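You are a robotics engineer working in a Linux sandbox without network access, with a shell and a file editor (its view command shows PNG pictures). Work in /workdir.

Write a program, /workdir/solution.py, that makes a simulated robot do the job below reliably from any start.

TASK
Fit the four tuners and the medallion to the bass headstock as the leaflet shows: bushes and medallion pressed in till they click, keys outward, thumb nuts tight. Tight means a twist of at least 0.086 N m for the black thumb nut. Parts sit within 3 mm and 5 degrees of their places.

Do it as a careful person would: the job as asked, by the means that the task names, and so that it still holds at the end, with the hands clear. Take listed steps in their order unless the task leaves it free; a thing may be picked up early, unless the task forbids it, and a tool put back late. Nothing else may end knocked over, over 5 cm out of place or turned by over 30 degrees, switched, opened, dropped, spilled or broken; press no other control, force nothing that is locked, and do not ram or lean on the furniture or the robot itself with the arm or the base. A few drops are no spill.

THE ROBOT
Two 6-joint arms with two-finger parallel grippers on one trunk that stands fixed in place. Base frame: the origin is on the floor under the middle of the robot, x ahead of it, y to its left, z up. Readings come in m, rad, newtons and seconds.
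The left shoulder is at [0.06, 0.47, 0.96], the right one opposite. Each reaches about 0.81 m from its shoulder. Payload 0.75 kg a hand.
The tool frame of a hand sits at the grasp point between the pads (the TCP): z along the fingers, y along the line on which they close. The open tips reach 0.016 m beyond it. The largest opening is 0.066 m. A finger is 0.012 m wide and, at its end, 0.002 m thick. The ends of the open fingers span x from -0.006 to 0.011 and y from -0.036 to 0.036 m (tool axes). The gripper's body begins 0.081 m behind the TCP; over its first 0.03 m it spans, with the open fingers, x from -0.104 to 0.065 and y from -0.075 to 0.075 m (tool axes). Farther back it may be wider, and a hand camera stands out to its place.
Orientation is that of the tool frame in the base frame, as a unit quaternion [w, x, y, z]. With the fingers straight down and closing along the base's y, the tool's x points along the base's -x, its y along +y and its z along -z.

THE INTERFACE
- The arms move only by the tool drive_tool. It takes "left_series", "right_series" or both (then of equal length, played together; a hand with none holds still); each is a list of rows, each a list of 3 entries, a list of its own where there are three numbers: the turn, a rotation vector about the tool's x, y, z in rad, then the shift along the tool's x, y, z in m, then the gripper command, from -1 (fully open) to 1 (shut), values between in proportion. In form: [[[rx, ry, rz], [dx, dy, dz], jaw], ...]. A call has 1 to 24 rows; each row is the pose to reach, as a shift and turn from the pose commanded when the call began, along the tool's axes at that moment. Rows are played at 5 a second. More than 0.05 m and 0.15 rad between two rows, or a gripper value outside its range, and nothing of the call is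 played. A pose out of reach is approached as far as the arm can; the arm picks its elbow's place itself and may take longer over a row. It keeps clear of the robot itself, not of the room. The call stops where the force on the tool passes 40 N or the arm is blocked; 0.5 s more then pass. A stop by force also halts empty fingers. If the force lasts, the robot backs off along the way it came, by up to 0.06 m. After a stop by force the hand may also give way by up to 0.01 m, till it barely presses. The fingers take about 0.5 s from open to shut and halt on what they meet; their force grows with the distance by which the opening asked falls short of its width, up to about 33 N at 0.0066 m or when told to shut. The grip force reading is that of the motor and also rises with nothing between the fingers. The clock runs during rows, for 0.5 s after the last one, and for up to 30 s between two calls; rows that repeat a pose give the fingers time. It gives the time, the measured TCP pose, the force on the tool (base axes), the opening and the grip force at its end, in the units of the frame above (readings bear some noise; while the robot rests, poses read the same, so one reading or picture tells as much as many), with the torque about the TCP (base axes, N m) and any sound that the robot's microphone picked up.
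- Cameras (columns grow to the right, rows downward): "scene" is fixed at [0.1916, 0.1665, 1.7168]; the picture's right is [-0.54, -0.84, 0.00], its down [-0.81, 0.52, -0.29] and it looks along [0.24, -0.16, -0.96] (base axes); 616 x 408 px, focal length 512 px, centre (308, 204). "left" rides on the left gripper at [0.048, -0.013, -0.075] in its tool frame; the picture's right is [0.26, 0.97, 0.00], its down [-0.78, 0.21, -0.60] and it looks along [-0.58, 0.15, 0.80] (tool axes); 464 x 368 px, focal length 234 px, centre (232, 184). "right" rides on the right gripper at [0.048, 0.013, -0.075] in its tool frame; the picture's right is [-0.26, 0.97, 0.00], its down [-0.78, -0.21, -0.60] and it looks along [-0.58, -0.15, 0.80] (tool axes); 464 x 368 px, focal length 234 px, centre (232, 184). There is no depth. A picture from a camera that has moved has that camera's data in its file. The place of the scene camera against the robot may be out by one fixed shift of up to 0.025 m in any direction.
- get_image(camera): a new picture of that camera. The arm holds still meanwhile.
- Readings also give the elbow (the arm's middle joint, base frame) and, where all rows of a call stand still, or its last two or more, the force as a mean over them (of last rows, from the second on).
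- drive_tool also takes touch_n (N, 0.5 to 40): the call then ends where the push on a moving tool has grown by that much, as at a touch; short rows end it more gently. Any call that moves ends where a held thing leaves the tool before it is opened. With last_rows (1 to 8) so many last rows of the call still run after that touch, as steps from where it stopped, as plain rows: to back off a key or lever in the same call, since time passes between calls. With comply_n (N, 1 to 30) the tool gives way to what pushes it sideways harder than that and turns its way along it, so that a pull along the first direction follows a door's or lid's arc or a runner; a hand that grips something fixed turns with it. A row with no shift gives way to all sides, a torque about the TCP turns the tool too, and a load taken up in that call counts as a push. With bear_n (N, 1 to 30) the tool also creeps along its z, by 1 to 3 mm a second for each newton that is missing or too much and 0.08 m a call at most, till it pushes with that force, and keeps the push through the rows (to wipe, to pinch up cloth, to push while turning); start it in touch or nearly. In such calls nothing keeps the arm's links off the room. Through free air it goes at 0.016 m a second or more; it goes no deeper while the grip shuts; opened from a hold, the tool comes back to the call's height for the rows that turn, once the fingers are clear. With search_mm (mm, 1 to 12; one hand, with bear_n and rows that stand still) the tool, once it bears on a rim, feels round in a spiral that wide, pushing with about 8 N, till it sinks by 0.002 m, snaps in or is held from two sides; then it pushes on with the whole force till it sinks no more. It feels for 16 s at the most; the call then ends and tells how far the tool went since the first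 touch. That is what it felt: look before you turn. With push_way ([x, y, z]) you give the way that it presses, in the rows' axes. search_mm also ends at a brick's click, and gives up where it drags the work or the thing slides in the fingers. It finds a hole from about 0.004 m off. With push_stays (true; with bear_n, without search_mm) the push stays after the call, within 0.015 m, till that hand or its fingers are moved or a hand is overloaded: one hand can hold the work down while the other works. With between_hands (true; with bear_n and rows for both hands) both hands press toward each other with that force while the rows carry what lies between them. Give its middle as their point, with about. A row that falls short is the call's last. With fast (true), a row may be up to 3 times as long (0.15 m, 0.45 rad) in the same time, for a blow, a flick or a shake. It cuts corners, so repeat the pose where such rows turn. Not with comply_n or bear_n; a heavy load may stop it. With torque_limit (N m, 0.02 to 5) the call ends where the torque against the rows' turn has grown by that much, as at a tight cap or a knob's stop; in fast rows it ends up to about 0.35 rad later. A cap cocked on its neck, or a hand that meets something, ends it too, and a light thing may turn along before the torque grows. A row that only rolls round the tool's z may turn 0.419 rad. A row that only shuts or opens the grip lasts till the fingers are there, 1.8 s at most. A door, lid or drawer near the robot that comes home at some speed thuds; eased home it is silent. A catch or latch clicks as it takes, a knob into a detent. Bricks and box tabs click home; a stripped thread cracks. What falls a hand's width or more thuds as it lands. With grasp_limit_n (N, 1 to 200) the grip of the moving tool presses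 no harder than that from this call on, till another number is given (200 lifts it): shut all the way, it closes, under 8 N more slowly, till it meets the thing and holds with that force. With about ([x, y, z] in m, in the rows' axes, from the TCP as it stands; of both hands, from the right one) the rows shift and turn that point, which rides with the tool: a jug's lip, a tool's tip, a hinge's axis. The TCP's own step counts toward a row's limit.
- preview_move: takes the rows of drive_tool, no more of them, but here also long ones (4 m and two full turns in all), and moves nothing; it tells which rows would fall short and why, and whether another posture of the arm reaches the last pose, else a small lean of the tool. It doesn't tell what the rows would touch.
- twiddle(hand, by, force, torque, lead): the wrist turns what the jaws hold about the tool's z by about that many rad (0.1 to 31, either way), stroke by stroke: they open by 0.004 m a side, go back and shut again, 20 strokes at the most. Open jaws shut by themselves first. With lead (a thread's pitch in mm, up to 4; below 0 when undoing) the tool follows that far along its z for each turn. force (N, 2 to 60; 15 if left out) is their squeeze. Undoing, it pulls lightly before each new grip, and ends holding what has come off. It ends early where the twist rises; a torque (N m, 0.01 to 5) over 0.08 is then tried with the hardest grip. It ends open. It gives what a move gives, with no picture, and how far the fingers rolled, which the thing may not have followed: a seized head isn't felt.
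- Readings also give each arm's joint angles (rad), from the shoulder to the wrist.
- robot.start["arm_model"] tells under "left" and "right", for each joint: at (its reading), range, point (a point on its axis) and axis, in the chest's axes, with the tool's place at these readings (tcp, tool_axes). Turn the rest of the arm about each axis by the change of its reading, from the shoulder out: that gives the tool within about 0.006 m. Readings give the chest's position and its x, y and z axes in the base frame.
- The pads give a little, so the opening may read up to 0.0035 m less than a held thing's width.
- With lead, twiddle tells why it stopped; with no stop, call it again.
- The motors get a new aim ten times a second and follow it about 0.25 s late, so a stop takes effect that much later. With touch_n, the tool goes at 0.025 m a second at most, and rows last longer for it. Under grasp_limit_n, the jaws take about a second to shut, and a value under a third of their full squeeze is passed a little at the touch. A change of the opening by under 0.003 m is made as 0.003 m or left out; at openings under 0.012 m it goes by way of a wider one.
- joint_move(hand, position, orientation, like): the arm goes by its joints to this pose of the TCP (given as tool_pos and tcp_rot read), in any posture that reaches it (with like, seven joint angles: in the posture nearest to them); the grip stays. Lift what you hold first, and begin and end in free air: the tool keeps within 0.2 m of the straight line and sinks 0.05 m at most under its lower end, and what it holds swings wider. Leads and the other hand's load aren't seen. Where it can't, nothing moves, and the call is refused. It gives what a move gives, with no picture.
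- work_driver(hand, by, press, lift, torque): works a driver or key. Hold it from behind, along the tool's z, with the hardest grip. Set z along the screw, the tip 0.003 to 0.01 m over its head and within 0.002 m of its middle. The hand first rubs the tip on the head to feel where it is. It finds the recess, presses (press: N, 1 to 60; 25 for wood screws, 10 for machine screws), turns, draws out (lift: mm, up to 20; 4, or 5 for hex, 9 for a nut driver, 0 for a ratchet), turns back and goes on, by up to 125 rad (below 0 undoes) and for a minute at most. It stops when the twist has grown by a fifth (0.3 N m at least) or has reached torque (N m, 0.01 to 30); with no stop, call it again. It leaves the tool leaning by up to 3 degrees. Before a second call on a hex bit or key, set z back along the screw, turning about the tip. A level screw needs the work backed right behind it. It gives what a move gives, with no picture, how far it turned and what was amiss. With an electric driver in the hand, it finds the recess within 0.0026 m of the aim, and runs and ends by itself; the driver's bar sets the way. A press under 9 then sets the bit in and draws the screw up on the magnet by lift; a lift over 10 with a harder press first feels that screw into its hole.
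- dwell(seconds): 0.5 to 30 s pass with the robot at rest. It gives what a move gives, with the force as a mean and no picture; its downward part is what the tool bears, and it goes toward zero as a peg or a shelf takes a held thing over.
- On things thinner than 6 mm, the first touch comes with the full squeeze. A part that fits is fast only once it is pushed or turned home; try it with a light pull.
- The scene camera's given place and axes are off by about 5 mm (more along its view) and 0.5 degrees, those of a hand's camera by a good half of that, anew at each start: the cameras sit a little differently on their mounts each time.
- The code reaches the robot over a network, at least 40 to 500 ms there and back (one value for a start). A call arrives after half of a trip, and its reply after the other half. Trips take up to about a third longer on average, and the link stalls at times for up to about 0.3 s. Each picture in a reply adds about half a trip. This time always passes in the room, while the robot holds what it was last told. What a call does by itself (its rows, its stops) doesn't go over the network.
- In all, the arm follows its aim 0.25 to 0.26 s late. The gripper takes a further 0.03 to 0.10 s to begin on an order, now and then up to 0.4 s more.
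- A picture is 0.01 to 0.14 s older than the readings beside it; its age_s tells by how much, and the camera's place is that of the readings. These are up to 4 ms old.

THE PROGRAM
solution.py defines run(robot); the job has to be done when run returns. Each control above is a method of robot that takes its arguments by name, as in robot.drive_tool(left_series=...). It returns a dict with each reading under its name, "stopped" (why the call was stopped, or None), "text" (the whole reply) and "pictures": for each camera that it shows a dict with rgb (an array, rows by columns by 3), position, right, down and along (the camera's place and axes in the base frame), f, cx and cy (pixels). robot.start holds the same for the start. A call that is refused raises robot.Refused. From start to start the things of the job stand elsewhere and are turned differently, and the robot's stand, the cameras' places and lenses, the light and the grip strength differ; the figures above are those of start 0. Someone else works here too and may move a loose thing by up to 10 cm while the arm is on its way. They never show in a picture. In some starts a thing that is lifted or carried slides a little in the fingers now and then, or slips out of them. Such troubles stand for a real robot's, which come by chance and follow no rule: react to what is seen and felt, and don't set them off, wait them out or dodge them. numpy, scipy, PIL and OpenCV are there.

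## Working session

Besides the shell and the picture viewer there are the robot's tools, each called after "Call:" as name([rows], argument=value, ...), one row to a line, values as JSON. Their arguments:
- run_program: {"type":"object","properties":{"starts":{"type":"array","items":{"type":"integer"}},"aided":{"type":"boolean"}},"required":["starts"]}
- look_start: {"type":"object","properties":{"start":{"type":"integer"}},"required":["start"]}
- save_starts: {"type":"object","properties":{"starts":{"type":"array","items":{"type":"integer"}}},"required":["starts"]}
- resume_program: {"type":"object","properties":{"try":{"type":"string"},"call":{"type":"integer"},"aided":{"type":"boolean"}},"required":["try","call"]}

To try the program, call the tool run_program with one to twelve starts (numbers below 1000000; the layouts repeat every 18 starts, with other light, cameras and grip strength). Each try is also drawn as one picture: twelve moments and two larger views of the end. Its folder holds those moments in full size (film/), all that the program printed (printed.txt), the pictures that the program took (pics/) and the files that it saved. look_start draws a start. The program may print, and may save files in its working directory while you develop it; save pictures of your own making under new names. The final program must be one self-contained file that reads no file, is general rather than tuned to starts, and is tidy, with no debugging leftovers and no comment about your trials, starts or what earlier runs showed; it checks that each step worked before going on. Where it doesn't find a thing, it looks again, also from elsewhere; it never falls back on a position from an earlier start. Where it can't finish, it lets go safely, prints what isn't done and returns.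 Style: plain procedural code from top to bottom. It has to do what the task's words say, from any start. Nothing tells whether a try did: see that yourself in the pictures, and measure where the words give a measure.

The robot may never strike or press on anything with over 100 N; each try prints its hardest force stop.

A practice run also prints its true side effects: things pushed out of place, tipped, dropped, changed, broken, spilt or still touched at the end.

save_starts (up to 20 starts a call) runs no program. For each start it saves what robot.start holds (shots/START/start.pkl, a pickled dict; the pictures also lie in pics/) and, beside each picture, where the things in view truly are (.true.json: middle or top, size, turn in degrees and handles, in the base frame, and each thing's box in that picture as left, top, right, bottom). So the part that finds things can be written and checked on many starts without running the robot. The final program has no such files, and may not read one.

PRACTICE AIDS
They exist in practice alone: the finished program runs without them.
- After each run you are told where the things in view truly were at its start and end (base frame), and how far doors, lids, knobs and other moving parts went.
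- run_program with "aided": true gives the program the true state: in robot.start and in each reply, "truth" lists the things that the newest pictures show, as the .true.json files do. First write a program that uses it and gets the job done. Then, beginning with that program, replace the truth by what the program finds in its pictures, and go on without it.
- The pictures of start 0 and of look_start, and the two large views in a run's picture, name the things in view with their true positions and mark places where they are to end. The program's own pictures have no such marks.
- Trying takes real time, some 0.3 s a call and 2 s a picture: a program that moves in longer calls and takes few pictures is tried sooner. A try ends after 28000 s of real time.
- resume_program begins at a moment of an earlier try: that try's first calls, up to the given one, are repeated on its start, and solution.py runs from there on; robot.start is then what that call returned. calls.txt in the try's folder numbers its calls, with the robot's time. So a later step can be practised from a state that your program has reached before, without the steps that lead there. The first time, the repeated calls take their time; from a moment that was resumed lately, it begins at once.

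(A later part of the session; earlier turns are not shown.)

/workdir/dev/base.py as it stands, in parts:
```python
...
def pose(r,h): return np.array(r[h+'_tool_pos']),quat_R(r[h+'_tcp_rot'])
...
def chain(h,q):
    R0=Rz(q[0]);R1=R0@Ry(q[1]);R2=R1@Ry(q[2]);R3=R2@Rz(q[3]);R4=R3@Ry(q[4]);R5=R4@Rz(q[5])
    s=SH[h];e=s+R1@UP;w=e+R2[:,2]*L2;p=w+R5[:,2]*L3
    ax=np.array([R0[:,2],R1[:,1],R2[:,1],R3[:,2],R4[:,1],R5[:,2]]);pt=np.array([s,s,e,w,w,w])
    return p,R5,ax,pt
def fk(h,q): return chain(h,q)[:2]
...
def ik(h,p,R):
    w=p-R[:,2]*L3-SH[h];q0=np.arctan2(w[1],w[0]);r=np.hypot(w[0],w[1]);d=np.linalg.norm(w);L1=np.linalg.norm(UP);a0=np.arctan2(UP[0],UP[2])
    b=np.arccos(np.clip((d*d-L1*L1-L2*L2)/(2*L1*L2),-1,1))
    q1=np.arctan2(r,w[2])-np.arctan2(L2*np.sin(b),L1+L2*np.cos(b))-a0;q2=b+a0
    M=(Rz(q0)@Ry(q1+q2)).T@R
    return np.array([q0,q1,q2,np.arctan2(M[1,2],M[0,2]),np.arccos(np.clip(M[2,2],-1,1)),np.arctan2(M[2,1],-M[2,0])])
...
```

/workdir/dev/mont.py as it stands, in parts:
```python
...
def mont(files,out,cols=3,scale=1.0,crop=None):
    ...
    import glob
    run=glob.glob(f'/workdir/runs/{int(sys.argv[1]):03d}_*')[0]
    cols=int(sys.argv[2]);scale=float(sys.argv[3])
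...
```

Call:
run_program(starts=[0,1,8], aided=true)

```text
start 0: the program ran to its end; ended at 99 s after 88 calls; force stops 0; side effects: none; picture: runs/007_start0/film.png
truly, at the start (base frame, m): tuner plate middle [0.455, 0.162, 0.746], turned -78.0 degrees; geared string post middle [0.441, -0.069, 0.769], turned -90.0 degrees; tuner plate middle [0.424, 0.283, 0.746], turned -104.0 degrees; geared string post middle [0.441, -0.123, 0.769], turned -90.0 degrees; tuner plate middle [0.574, 0.18, 0.746], turned -75.0 degrees; geared string post middle [0.441, -0.177, 0.769], turned -90.0 degrees; tuner plate middle [0.565, 0.317, 0.746], turned -90.0 degrees; geared string post middle [0.441, -0.231, 0.769], turned -90.0 degrees; brass bush middle [0.361, 0.18, 0.757], turned -90.0 degrees; black thumb nut middle [0.361, -0.07, 0.766], turned -90.0 degrees; brass bush middle [0.371, 0.113, 0.757], turned -92.0 degrees; black thumb nut middle [0.361, -0.12, 0.766], turned -90.0 degrees; brass bush middle [0.35, 0.067, 0.757], turned -94.0 degrees; black thumb nut middle [0.361, -0.17, 0.766], turned -90.0 degrees; brass bush middle [0.361, 0.03, 0.757], turned -90.0 degrees; black thumb nut middle [0.361, -0.22, 0.766], turned -90.0 degrees
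truly, at the end (base frame, m): tuner plate middle [0.455, 0.162, 0.746], turned -78.0 degrees; geared string post middle [0.441, -0.069, 0.769], turned -90.0 degrees; tuner plate middle [0.424, 0.283, 0.746], turned -104.0 degrees; geared string post middle [0.441, -0.123, 0.769], turned -90.0 degrees; tuner plate middle [0.574, 0.18, 0.746], turned -75.0 degrees; geared string post middle [0.441, -0.177, 0.769], turned -90.0 degrees; tuner plate middle [0.565, 0.317, 0.746], turned -90.0 degrees; geared string post middle [0.441, -0.231, 0.769], turned -90.0 degrees; brass bush middle [0.361, 0.18, 0.757], turned -90.0 degrees; black thumb nut middle [0.361, -0.07, 0.766], turned -90.0 degrees; brass bush middle [0.371, 0.113, 0.757], turned -92.0 degrees; black thumb nut middle [0.361, -0.12, 0.766], turned -90.0 degrees; brass bush middle [0.35, 0.067, 0.757], turned -94.0 degrees; black thumb nut middle [0.361, -0.17, 0.766], turned -90.0 degrees; brass bush middle [0.361, 0.03, 0.757], turned -90.0 degrees; black thumb nut middle [0.361, -0.22, 0.766], turned -90.0 degrees

start 1: the program ran to its end; ended at 103 s after 88 calls; force stops 0; side effects: none; picture: runs/007_start1/film.png
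truly, at the start (base frame, m): tuner plate middle [0.461, 0.142, 0.746], turned -88.0 degrees; geared string post middle [0.441, -0.069, 0.769], turned -90.0 degrees; tuner plate middle [0.433, 0.295, 0.746], turned -68.0 degrees; geared string post middle [0.441, -0.123, 0.769], turned -90.0 degrees; tuner plate middle [0.568, 0.176, 0.746], turned -80.0 degrees; geared string post middle [0.441, -0.177, 0.769], turned -90.0 degrees; tuner plate middle [0.571, 0.329, 0.746], turned -76.0 degrees; geared string post middle [0.441, -0.231, 0.769], turned -90.0 degrees; brass bush middle [0.361, 0.18, 0.757], turned -91.0 degrees; black thumb nut middle [0.361, -0.07, 0.766], turned -90.0 degrees; brass bush middle [0.361, 0.13, 0.757], turned -90.0 degrees; black thumb nut middle [0.361, -0.12, 0.766], turned -90.0 degrees; brass bush middle [0.35, 0.097, 0.757], turned -88.0 degrees; black thumb nut middle [0.361, -0.17, 0.766], turned -90.0 degrees; brass bush middle [0.361, 0.03, 0.757], turned -90.0 degrees; black thumb nut middle [0.361, -0.22, 0.766], turned -90.0 degrees
truly, at the end (base frame, m): tuner plate middle [0.461, 0.142, 0.746], turned -88.0 degrees; geared string post middle [0.441, -0.069, 0.769], turned -90.0 degrees; tuner plate middle [0.433, 0.295, 0.746], turned -68.0 degrees; geared string post middle [0.441, -0.123, 0.769], turned -90.0 degrees; tuner plate middle [0.568, 0.176, 0.746], turned -80.0 degrees; geared string post middle [0.441, -0.177, 0.769], turned -90.0 degrees; tuner plate middle [0.571, 0.329, 0.746], turned -76.0 degrees; geared string post middle [0.441, -0.231, 0.769], turned -90.0 degrees; brass bush middle [0.361, 0.18, 0.757], turned -91.0 degrees; brass bush middle [0.361, 0.13, 0.757], turned -90.0 degrees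; brass bush middle [0.35, 0.097, 0.757], turned -88.0 degrees; black thumb nut middle [0.361, -0.17, 0.766], turned -90.0 degrees; brass bush middle [0.361, 0.03, 0.757], turned -90.0 degrees; black thumb nut middle [0.361, -0.22, 0.766], turned -90.0 degrees; red jumper middle [0.461, 0.484, 0.748], turned -78.0 degrees; black wound coil middle [0.527, 0.478, 0.746], turned -94.0 degrees

start 8: the program ran to its end; ended at 99 s after 88 calls; force stops 0; side effects: none; picture: runs/007_start8/film.png
truly, at the start (base frame, m): tuner plate middle [0.454, 0.121, 0.746], turned -86.0 degrees; geared string post middle [0.441, -0.069, 0.769], turned -90.0 degrees; tuner plate middle [0.47, 0.325, 0.746], turned -85.0 degrees; geared string post middle [0.441, -0.123, 0.769], turned -90.0 degrees; tuner plate middle [0.569, 0.184, 0.746], turned -78.0 degrees; geared string post middle [0.441, -0.177, 0.769], turned -90.0 degrees; tuner plate middle [0.58, 0.338, 0.746], turned -94.0 degrees; geared string post middle [0.441, -0.231, 0.769], turned -90.0 degrees; brass bush middle [0.361, 0.18, 0.757], turned -90.0 degrees; black thumb nut middle [0.361, -0.07, 0.766], turned -90.0 degrees; brass bush middle [0.36, 0.115, 0.757], turned -75.0 degrees; black thumb nut middle [0.361, -0.12, 0.766], turned -90.0 degrees; brass bush middle [0.361, 0.08, 0.757], turned -90.0 degrees; black thumb nut middle [0.361, -0.17, 0.766], turned -90.0 degrees; brass bush middle [0.355, 0.015, 0.757], turned -95.0 degrees; black thumb nut middle [0.361, -0.22, 0.766], turned -90.0 degrees
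truly, at the end (base frame, m): tuner plate middle [0.454, 0.121, 0.746], turned -86.0 degrees; geared string post middle [0.441, -0.069, 0.769], turned -90.0 degrees; tuner plate middle [0.47, 0.325, 0.746], turned -85.0 degrees; geared string post middle [0.441, -0.123, 0.769], turned -90.0 degrees; tuner plate middle [0.569, 0.184, 0.746], turned -78.0 degrees; geared string post middle [0.441, -0.177, 0.769], turned -90.0 degrees; tuner plate middle [0.58, 0.338, 0.746], turned -94.0 degrees; geared string post middle [0.441, -0.231, 0.769], turned -90.0 degrees; brass bush middle [0.361, 0.18, 0.757], turned -90.0 degrees; brass bush middle [0.36, 0.115, 0.757], turned -75.0 degrees; black thumb nut middle [0.361, -0.12, 0.766], turned -90.0 degrees; brass bush middle [0.361, 0.08, 0.757], turned -90.0 degrees; black thumb nut middle [0.361, -0.17, 0.766], turned -90.0 degrees; brass bush middle [0.355, 0.015, 0.757], turned -95.0 degrees; black thumb nut middle [0.361, -0.22, 0.766], turned -90.0 degrees; round blue medallion middle [0.361, -0.02, 0.757], turned -90.0 degrees
```

```bash
cd /workdir; ls runs; ls runs/007_start0/pics/*.png | xargs -n1 basename | tr '\n' ' '; python3 dev/mont.py 7 4 0.9 3-70
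```

```text
002_start13
003_start0
004_start1
004_start2
005_start1
006_start1
007_start0
007_start1
007_start8
000_left.png 000_right.png 000_scene.png 003_left.png 006_left.png 008_left.png 010_left.png 013_left.png 015_left.png 017_left.png 020_left.png 022_left.png 024_left.png 027_left.png 029_left.png 032_left.png 034_left.png 036_left.png 038_left.png 041_left.png 043_left.png 045_left.png 047_left.png 050_left.png 052_left.png 054_left.png 056_left.png 059_left.png 061_left.png 064_left.png 066_left.png 070_scene.png 072_right.png 074_right.png 077_right.png 079_right.png 081_right.png 084_right.png 086_right.png 088_right.png 091_right.png 093_right.png 096_right.png 098_right.png 100_right.png 
```

View /workdir/v/m.png

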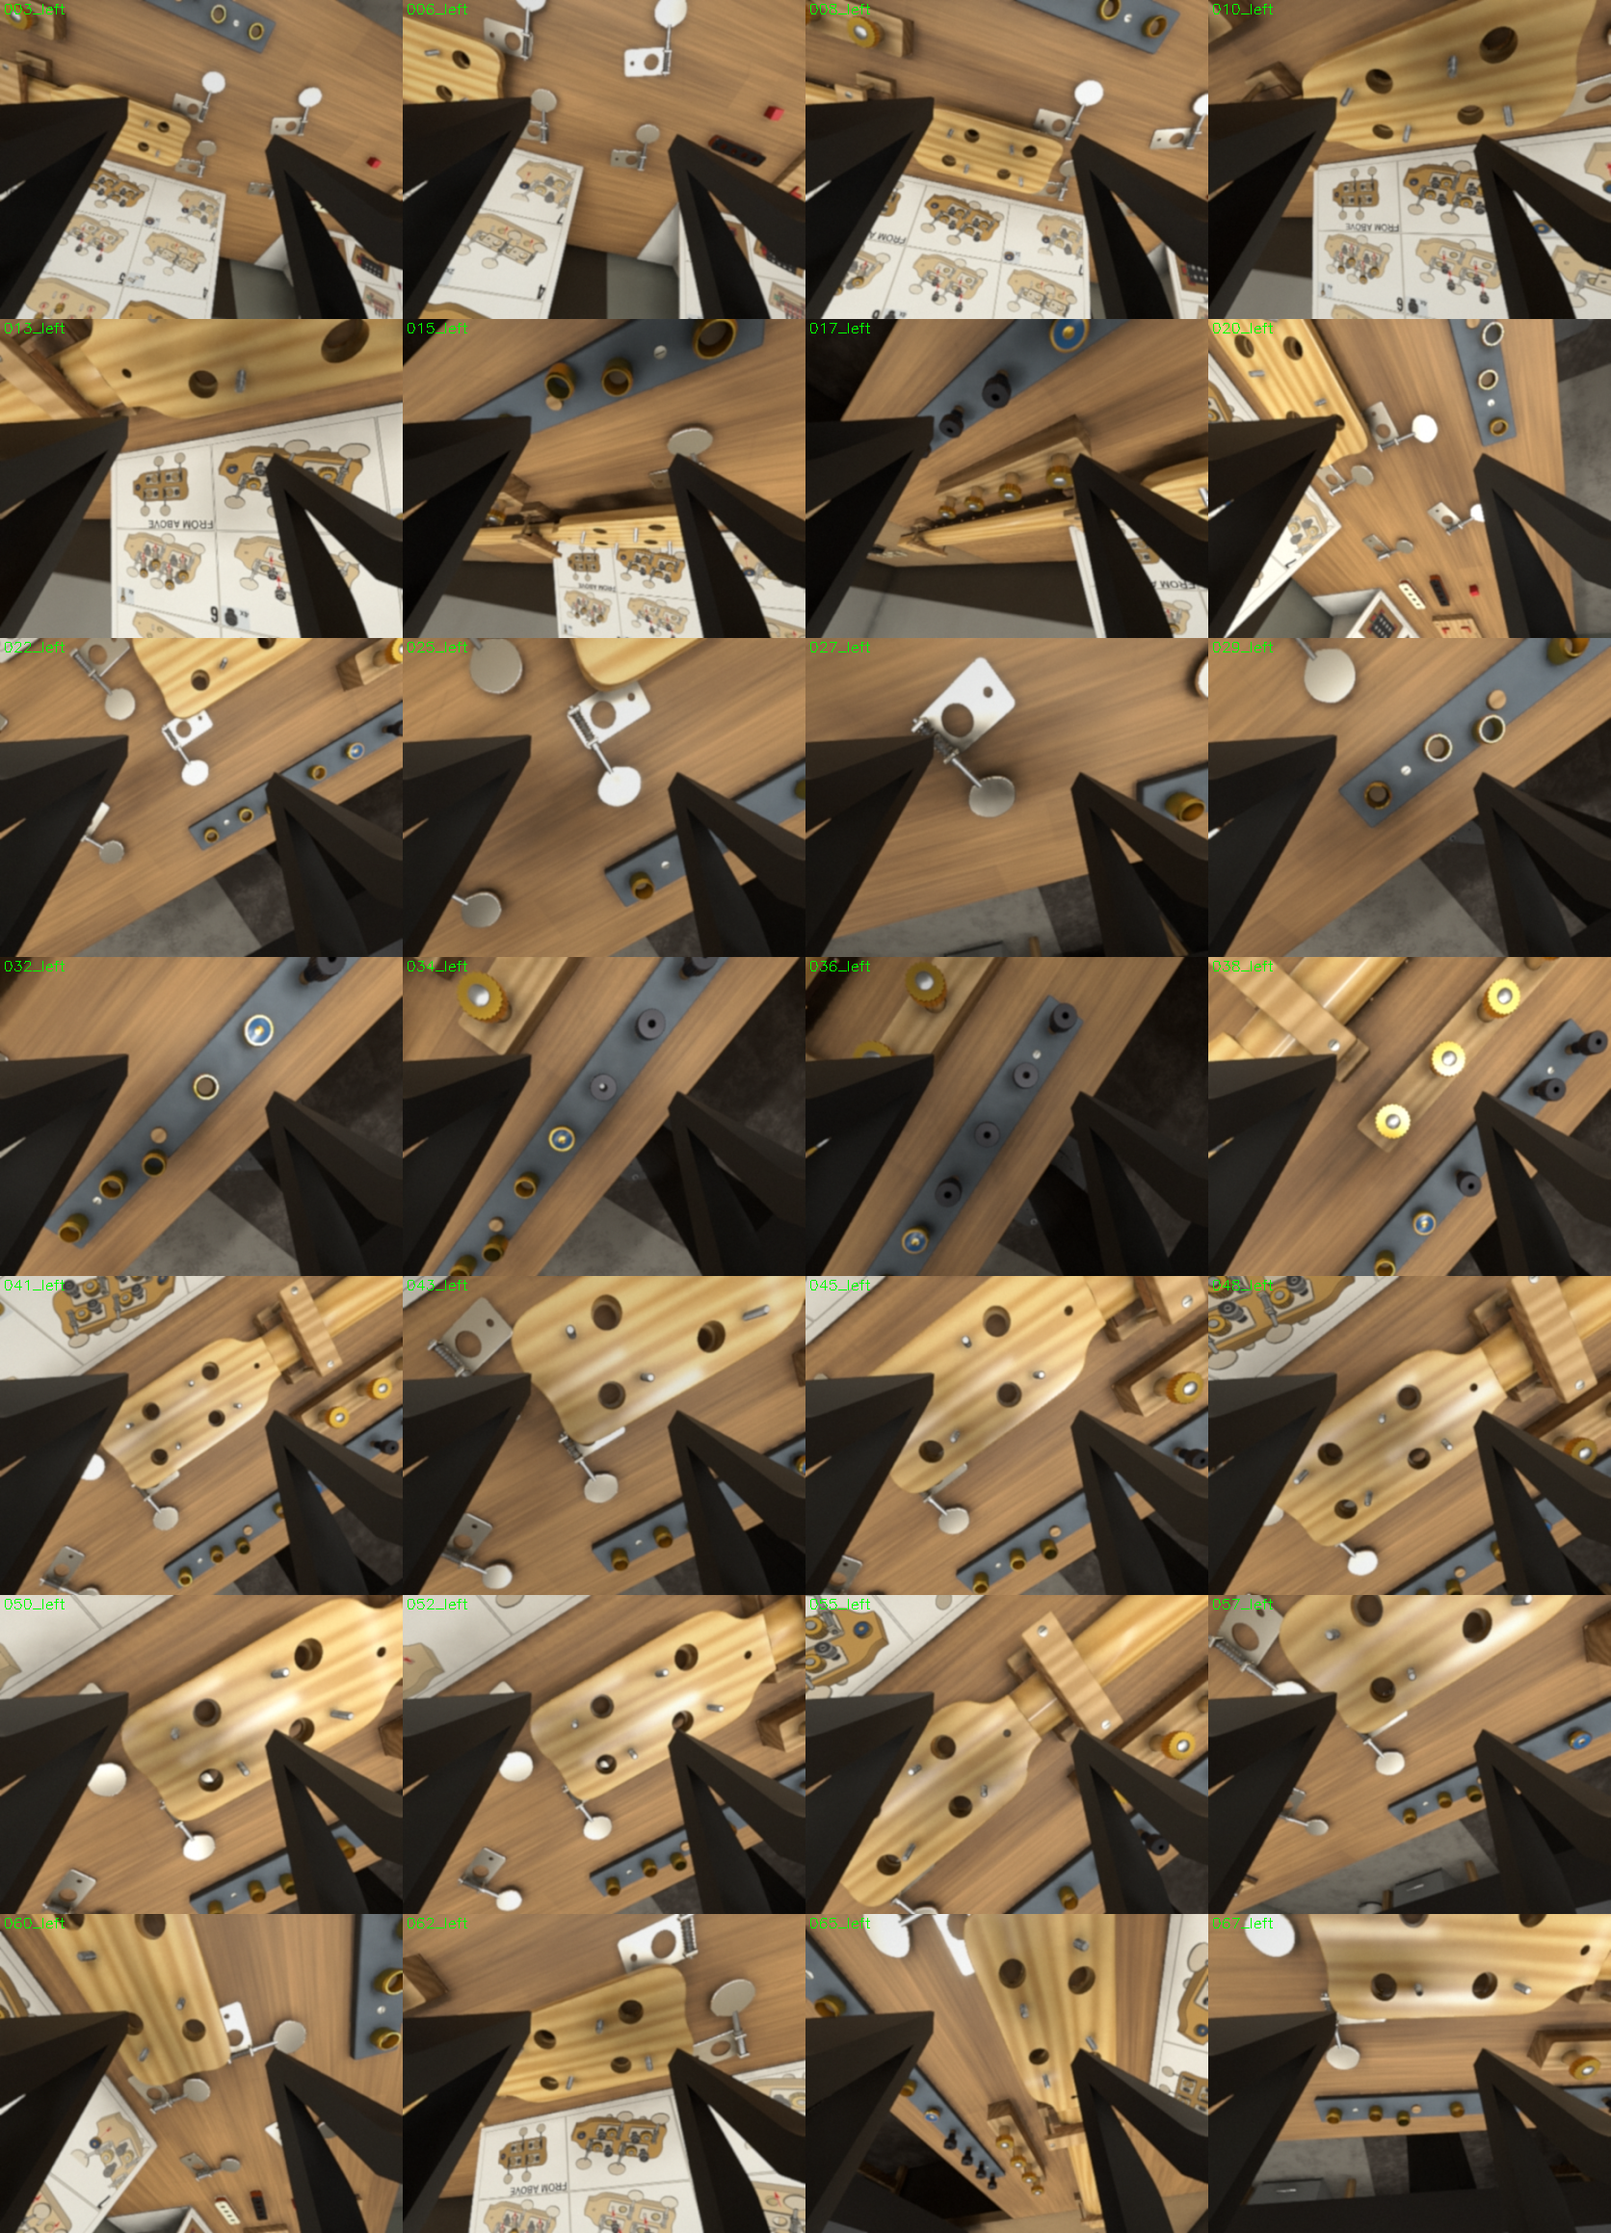

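```bash
cd /workdir/dev; sed -i "s|run=glob.glob(f'/workdir/runs/{int(sys.argv\[1\]):03d}_\*')\[0\]|a=sys.argv[1].split(':'); run=sorted(glob.glob(f'/workdir/runs/{int(a[0]):03d}_*'+('t'+a[1] if a[1:] else '')))[0]|" mont.py
cat > cal1.py <<'E'
from base import *
from scipy.optimize import least_squares
import sys
an=np.linspace(0,2*np.pi,24,endpoint=False);CI=np.stack([np.cos(an),np.sin(an),0*an],1)
def shape(t):
    c=np.array(t['centre'])*[1,1,0];n=t['name']
    if n=='brass bush': rz=[(0.00875,0.75),(0.00875,0.764)]
    elif n=='black thumb nut': rz=[(0.009,0.776),(0.009,0.768),(0.0055,0.757)]
    else: return None
    return np.vstack([c+CI*r+[0,0,z] for r,z in rz])
def mount(L,h):
    C=[];M=[]
    for e in L:
        p,R=pose(e['r'],h);pic=e['pic'];C.append(R.T@(pic['position']-p));M.append(R.T@np.array([pic['right'],pic['down'],pic['along']]).T)
    return np.median(C,0),Rot.from_matrix(M).mean().as_matrix()
def grav(h,q):
    p,R,ax,pt=chain(h,q);s,e,w=pt[0],pt[2],pt[3]
    ms=[(0.8,s+(e-s)*0.7,1),(0.75,e+(w-e)*0.55,2),(0.9,w+R@[-0.015,0,0.08],5)]
    t=np.zeros(6)
    for m,c,k in ms:
        for j in range(k+1): t[j]+=ax[j]@np.cross(c-pt[j],[0,0,-9.81*m])
    return t
def camera(h,q,x,C0,M0):
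    p,R=fk(h,q+x[:6]+x[12:18]*grav(h,q));return p+R@(C0+x[6:9]),R@Rot.from_rotvec(x[9:12]).as_matrix()@M0
def proj(P,C,M,f=234.5):
    q=(P-C)@M;return q[...,:2]/q[...,2:]*f+[232,184]
if __name__=='__main__':
  out={}
  for run in('007_start0','007_start1','007_start8'):
    LL=pickle.load(open(f'/workdir/runs/{run}/log.pkl','rb'))
    for h in('left','right'):
        L=[e for e in LL if e['kind']=='pic' and e['cam']==h];C0,M0=mount(L,h)
        for e in L:
            pic=e['pic'];R=Rot.from_matrix(np.array([pic['right'],pic['down'],pic['along']]).T@M0.T).as_matrix()
            e['q']=ik(h,pose(e['r'],h)[0],R);e['obj']=[(shape(t),np.array(t['box'])+[0,0,1,1]) for t in e['truth'] if 'box' in t and shape(t) is not None and min(t['box'][:2])>1 and t['box'][2]<462 and t['box'][3]<366]
        def res(x):
            r=[x[:6]/0.05,x[6:9]/0.003,x[9:12]/0.006,x[12:]/0.03]
            for e in L:
                C,M=camera(h,e['q'],x,C0,M0)
                for P,b in e['obj']:
                    u=proj(P,C,M);r.append(np.r_[u.min(0),u.max(0)]-b)
            return np.concatenate(r)
        s=least_squares(res,np.zeros(18),loss='soft_l1',x_scale=0.01);s=least_squares(res,s.x,loss='cauchy',x_scale=0.01)
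        print(run,h,'n',len(s.fun),'med',np.median(abs(s.fun)).round(2),'p80',np.percentile(abs(s.fun),80).round(2),'\n  off',np.degrees(s.x[:6]).round(2),'cam',(s.x[6:9]*1e3).round(1),np.degrees(s.x[9:12]).round(2),'flex',np.degrees(s.x[12:]).round(2),C0)
        out[run,h]=[dict(rgb=e['pic']['rgb'],q=e['q'],cam=camera(h,e['q'],s.x,C0,M0),truth=e['truth'],mount=(C0,M0),r=e['r']) for e in L]
  pickle.dump(out,open('cal1.pkl','wb'))
E
time python3 cal1.py
```

```text
007_start0 left n 18 med 0.0 p80 0.0 
  off [0. 0. 0. 0. 0. 0.] cam [0. 0. 0.] [0. 0. 0.] flex [0. 0. 0. 0. 0. 0.] [ 0.048  -0.0126 -0.0751]
007_start0 right n 18 med 0.0 p80 0.0 
  off [0. 0. 0. 0. 0. 0.] cam [0. 0. 0.] [0. 0. 0.] flex [0. 0. 0. 0. 0. 0.] [ 0.0485  0.0127 -0.0746]
007_start1 left n 18 med 0.0 p80 0.0 
  off [0. 0. 0. 0. 0. 0.] cam [0. 0. 0.] [0. 0. 0.] flex [0. 0. 0. 0. 0. 0.] [ 0.0482 -0.0132 -0.0749]
007_start1 right n 18 med 0.0 p80 0.0 
  off [0. 0. 0. 0. 0. 0.] cam [0. 0. 0.] [0. 0. 0.] flex [0. 0. 0. 0. 0. 0.] [ 0.0482  0.0134 -0.0749]
007_start8 left n 18 med 0.0 p80 0.0 
  off [0. 0. 0. 0. 0. 0.] cam [0. 0. 0.] [0. 0. 0.] flex [0. 0. 0. 0. 0. 0.] [ 0.0487 -0.0132 -0.0748]
007_start8 right n 18 med 0.0 p80 0.0 
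  off [0. 0. 0. 0. 0. 0.] cam [0. 0. 0.] [0. 0. 0.] flex [0. 0. 0. 0. 0. 0.] [ 0.0478  0.0134 -0.0751]
real	0m1.654s
user	0m1.667s
sys	0m0.152s
```

```bash
cd /workdir/dev; python3 -c "
import pickle
L=pickle.load(open('/workdir/runs/007_start0/log.pkl','rb'))
P=[e for e in L if e['kind']=='pic']
print(P[12]['truth'][8:10]); print([t for t in P[12]['truth'] if 'medal' in t['name']]); print(set(t['name'] for e in P for t in e['truth'])); print(set(k for e in P for t in e['truth'] for k in t))"
```

```text
[{'name': 'black thumb nut', 'centre': [0.361, -0.07, 0.766], 'size': [0.018, 0.017, 0.019], 'yaw': -90.0, 'tilt': 0, 'foot_top_z': [0.757, 0.776]}, {'name': 'brass bush', 'centre': [0.371, 0.113, 0.757], 'size': [0.018, 0.017, 0.014], 'yaw': -92.0, 'tilt': 0, 'foot_top_z': [0.75, 0.764]}]
[{'name': 'round blue medallion', 'centre': [0.361, -0.02, 0.757], 'size': [0.019, 0.019, 0.011], 'yaw': -90.0, 'tilt': 0, 'foot_top_z': [0.751, 0.762]}]
{'geared string post', 'black thumb nut', 'tuner plate', 'brass bush', 'round blue medallion'}
{'centre', 'yaw', 'size', 'tilt', 'name', 'foot_top_z'}
```

```bash
cd /workdir/dev; cat > cal2.py <<'E'
from cal1 import *
import itertools
HOLES=np.array([[21,25,0],[21,-45,0],[-21,45,0],[-21,-25,0]])*1e-3+[0.531,0.065,0.79]
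def blobs(rgb):
    g=cv2.GaussianBlur(rgb[...,:2].mean(2).astype(np.float32),(0,0),1)
    bg=cv2.morphologyEx(g,cv2.MORPH_CLOSE,cv2.getStructuringElement(cv2.MORPH_ELLIPSE,(55,55)))
    m=((g<0.62*bg)&(bg>110)).astype(np.uint8)
    out=[]
    for c in cv2.findContours(m,cv2.RETR_EXTERNAL,cv2.CHAIN_APPROX_NONE)[0]:
        if len(c)<20: continue
        (x,y),(a,b),t=cv2.fitEllipse(c)
        if abs(cv2.contourArea(c)/(np.pi*a*b/4)-1)<0.03 and a>0.4*b: out.append([x+.5,y+.5,b/2])
    return np.array(out).reshape(-1,3)
D=pickle.load(open('cal1.pkl','rb'))
for (run,h),L in D.items():
    C0,M0=L[0]['mount']
    for e in L: e['b']=blobs(e['rgb'])
    x=np.zeros(18)
    for it,tol in enumerate((45,20,8,4)):
        for e in L:
            C,M=camera(h,e['q'],x,C0,M0);u=proj(HOLES,C,M);rad=0.009*234.5/((HOLES-C)@M[:,2]);b=e['b'];e['m']=[]
            best=0
            for i in range(4):
                for j in range(len(b)):
                    s=b[j,:2]-u[i]
                    if np.linalg.norm(s)>tol: continue
                    m=[(k,l) for k in range(4) for l in range(len(b)) if np.linalg.norm(u[k]+s-b[l,:2])<min(tol,rad[k]) and 0.75<b[l,2]/rad[k]<1.4]
                    if len(m)>best and (len(m)>=3 or it): best=len(m);e['m']=m
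        def res(x):
            r=[x[:6]/0.05,x[6:9]/0.003,x[9:12]/0.006,x[12:]/0.03]
            for e in L:
                u=proj(HOLES,*camera(h,e['q'],x,C0,M0))
                r+=[u[k]-e['b'][l,:2] for k,l in e['m']]
            return np.concatenate(r)
        s=least_squares(res,x,loss='soft_l1',x_scale=0.01);x=s.x
    print(run,h,'n',len(s.fun),'med',np.median(abs(s.fun)).round(2),'p80',np.percentile(abs(s.fun),80).round(2),'\n  off',np.degrees(s.x[:6]).round(2),'cam',(s.x[6:9]*1e3).round(1),np.degrees(s.x[9:12]).round(2),'flex',np.degrees(s.x[12:]).round(2))
    for e in L: e['cam']=camera(h,e['q'],x,C0,M0)
pickle.dump(D,open('cal2.pkl','wb'))
E
time python3 cal2.py
```

```text
Traceback (most recent call last):
  File "/workdir/dev/cal2.py", line 17, in <module>
    for e in L: e['b']=blobs(e['rgb'])
                       ~~~~~^^^^^^^^^^
  File "/workdir/dev/cal2.py", line 12, in blobs
    if abs(cv2.contourArea(c)/(np.pi*a*b/4)-1)<0.03 and a>0.4*b: out.append([x+.5,y+.5,b/2])
           ~~~~~~~~~~~~~~~~~~^^~~~~~~~~~~~~
ZeroDivisionError: float division by zero

real	0m0.781s
user	0m0.757s
sys	0m0.143s
```

```bash
cd /workdir/dev; sed -i 's|(np.pi\*a\*b/4)|(np.pi*a*b/4+1e-6)|' cal2.py; time python3 cal2.py; cat > o1.py <<'E'
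from cal1 import *
from mont import mont
D=pickle.load(open('cal2.pkl','rb'))
def ortho(e,z,x0,x1,y0,y1,res,grid=0.01):
    X,Y=np.meshgrid(np.arange(x1,x0,-res),np.arange(y1,y0,-res),indexing='ij')
    uv=proj(np.stack([X,Y,np.full_like(X,z)],-1),*e['cam']).astype(np.float32)-0.5
    o=cv2.remap(e['rgb'],uv[...,0],uv[...,1],cv2.INTER_CUBIC)[...,::-1].copy()
    for x in np.arange(x0,x1,grid):
        for y in np.arange(y0,y1,grid): cv2.circle(o,(round((y1-y)/res),round((x1-x)/res)),1,(255,0,0),-1)
    return o
if __name__=='__main__':
    L=D['007_start0','left']
    mont([ortho(L[i],0.79,0.471,0.591,-0.055,0.165,0.00025) for i in(16,19,20,17)],'/workdir/v/m.png',2)
E
python3 o1.py
```

```text
007_start0 left n 122 med 0.3 p80 0.48 
  off [-1.48 -0.94  1.61  4.15 -1.3  -0.72] cam [-1.1  0.1 -2.6] [-0.05 -0.14 -0.01] flex [-0.    0.04 -0.2  -0.7  -0.5  -0.07]
007_start0 right n 46 med 0.13 p80 0.41 
  off [-0.38  0.04 -0.05  1.11  1.16  2.13] cam [-0.4  4.5  0.3] [-0.02  0.02 -0.  ] flex [ 0.   -0.03 -0.07 -0.07  0.3   0.  ]
007_start1 left n 122 med 0.3 p80 0.63 
  off [ 1.22 -1.23  1.48 -2.28  1.16 -4.38] cam [-3.4  1.4  6.7] [ 0.    0.03 -0.04] flex [-0.    0.03 -0.21 -0.51 -0.44  0.39]
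007_start1 right n 52 med 0.21 p80 0.43 
  off [-0.17 -2.06 -0.54  2.86  1.3  -0.84] cam [ 0.2 -0.5 -1.2] [ 0.09 -0.01 -0.01] flex [-0.    0.15 -0.17 -0.06 -0.74 -0.01]
007_start8 left n 126 med 0.24 p80 0.48 
  off [-0.22 -0.33  0.83  1.7   1.68  0.93] cam [-0.9  1.3 -0.4] [-0.3  -0.16  0.  ] flex [-0.   -0.01 -0.28 -0.19  0.34  0.07]
007_start8 right n 50 med 0.24 p80 0.49 
  off [ 0.79 -0.3   0.43 -1.28 -0.7  -1.41] cam [-1.9 -2.2  2.8] [ 0.17 -0.08 -0.  ] flex [-0.   -0.02 -0.04 -0.45 -0.86 -0.03]
real	0m19.029s
user	0m19.055s
sys	0m0.196s
```

View /workdir/v/m.png

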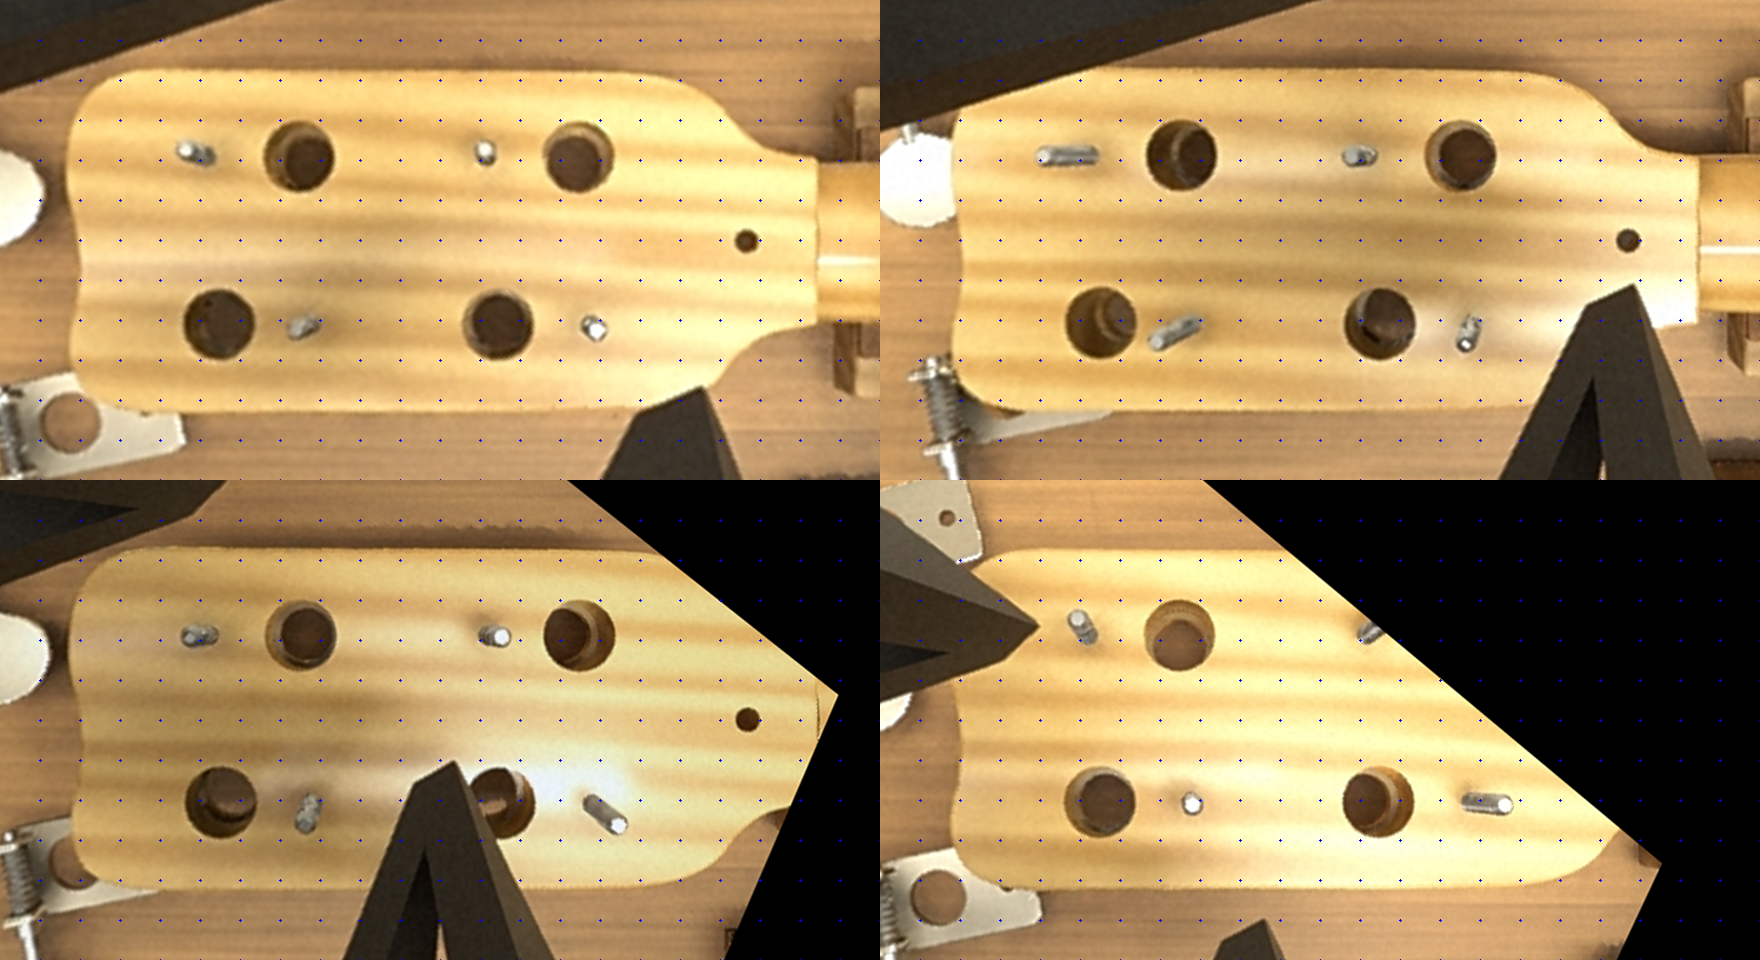

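```bash
cd /workdir/dev; cat > o2.py <<'E'
from o1 import *
L=D['007_start0','left']
mont([ortho(L[9],0.742,0.405,0.505,0.11,0.21,0.0002),ortho(L[10],0.742,0.375,0.475,0.23,0.33,0.0002),ortho(L[11],0.75,0.311,0.411,0.11,0.21,0.0002),ortho(L[12],0.762,0.311,0.411,-0.05,0.05,0.0002),ortho(L[14],0.75,0.311,0.411,-0.26,-0.16,0.0002),ortho(L[15],0.792,0.391,0.491,-0.14,-0.04,0.0002)],'/workdir/v/m.png',3)
for i in (9,10,11,12,14,15): print(L[i]['cam'][0])
E
python3 o2.py
```

```text
[0.4494 0.1429 0.9075]
[0.4562 0.2588 0.8817]
[0.3588 0.1349 0.9089]
[0.3577 0.0164 0.9137]
[ 0.3489 -0.1487  0.9347]
[ 0.428  -0.0937  0.9368]
```

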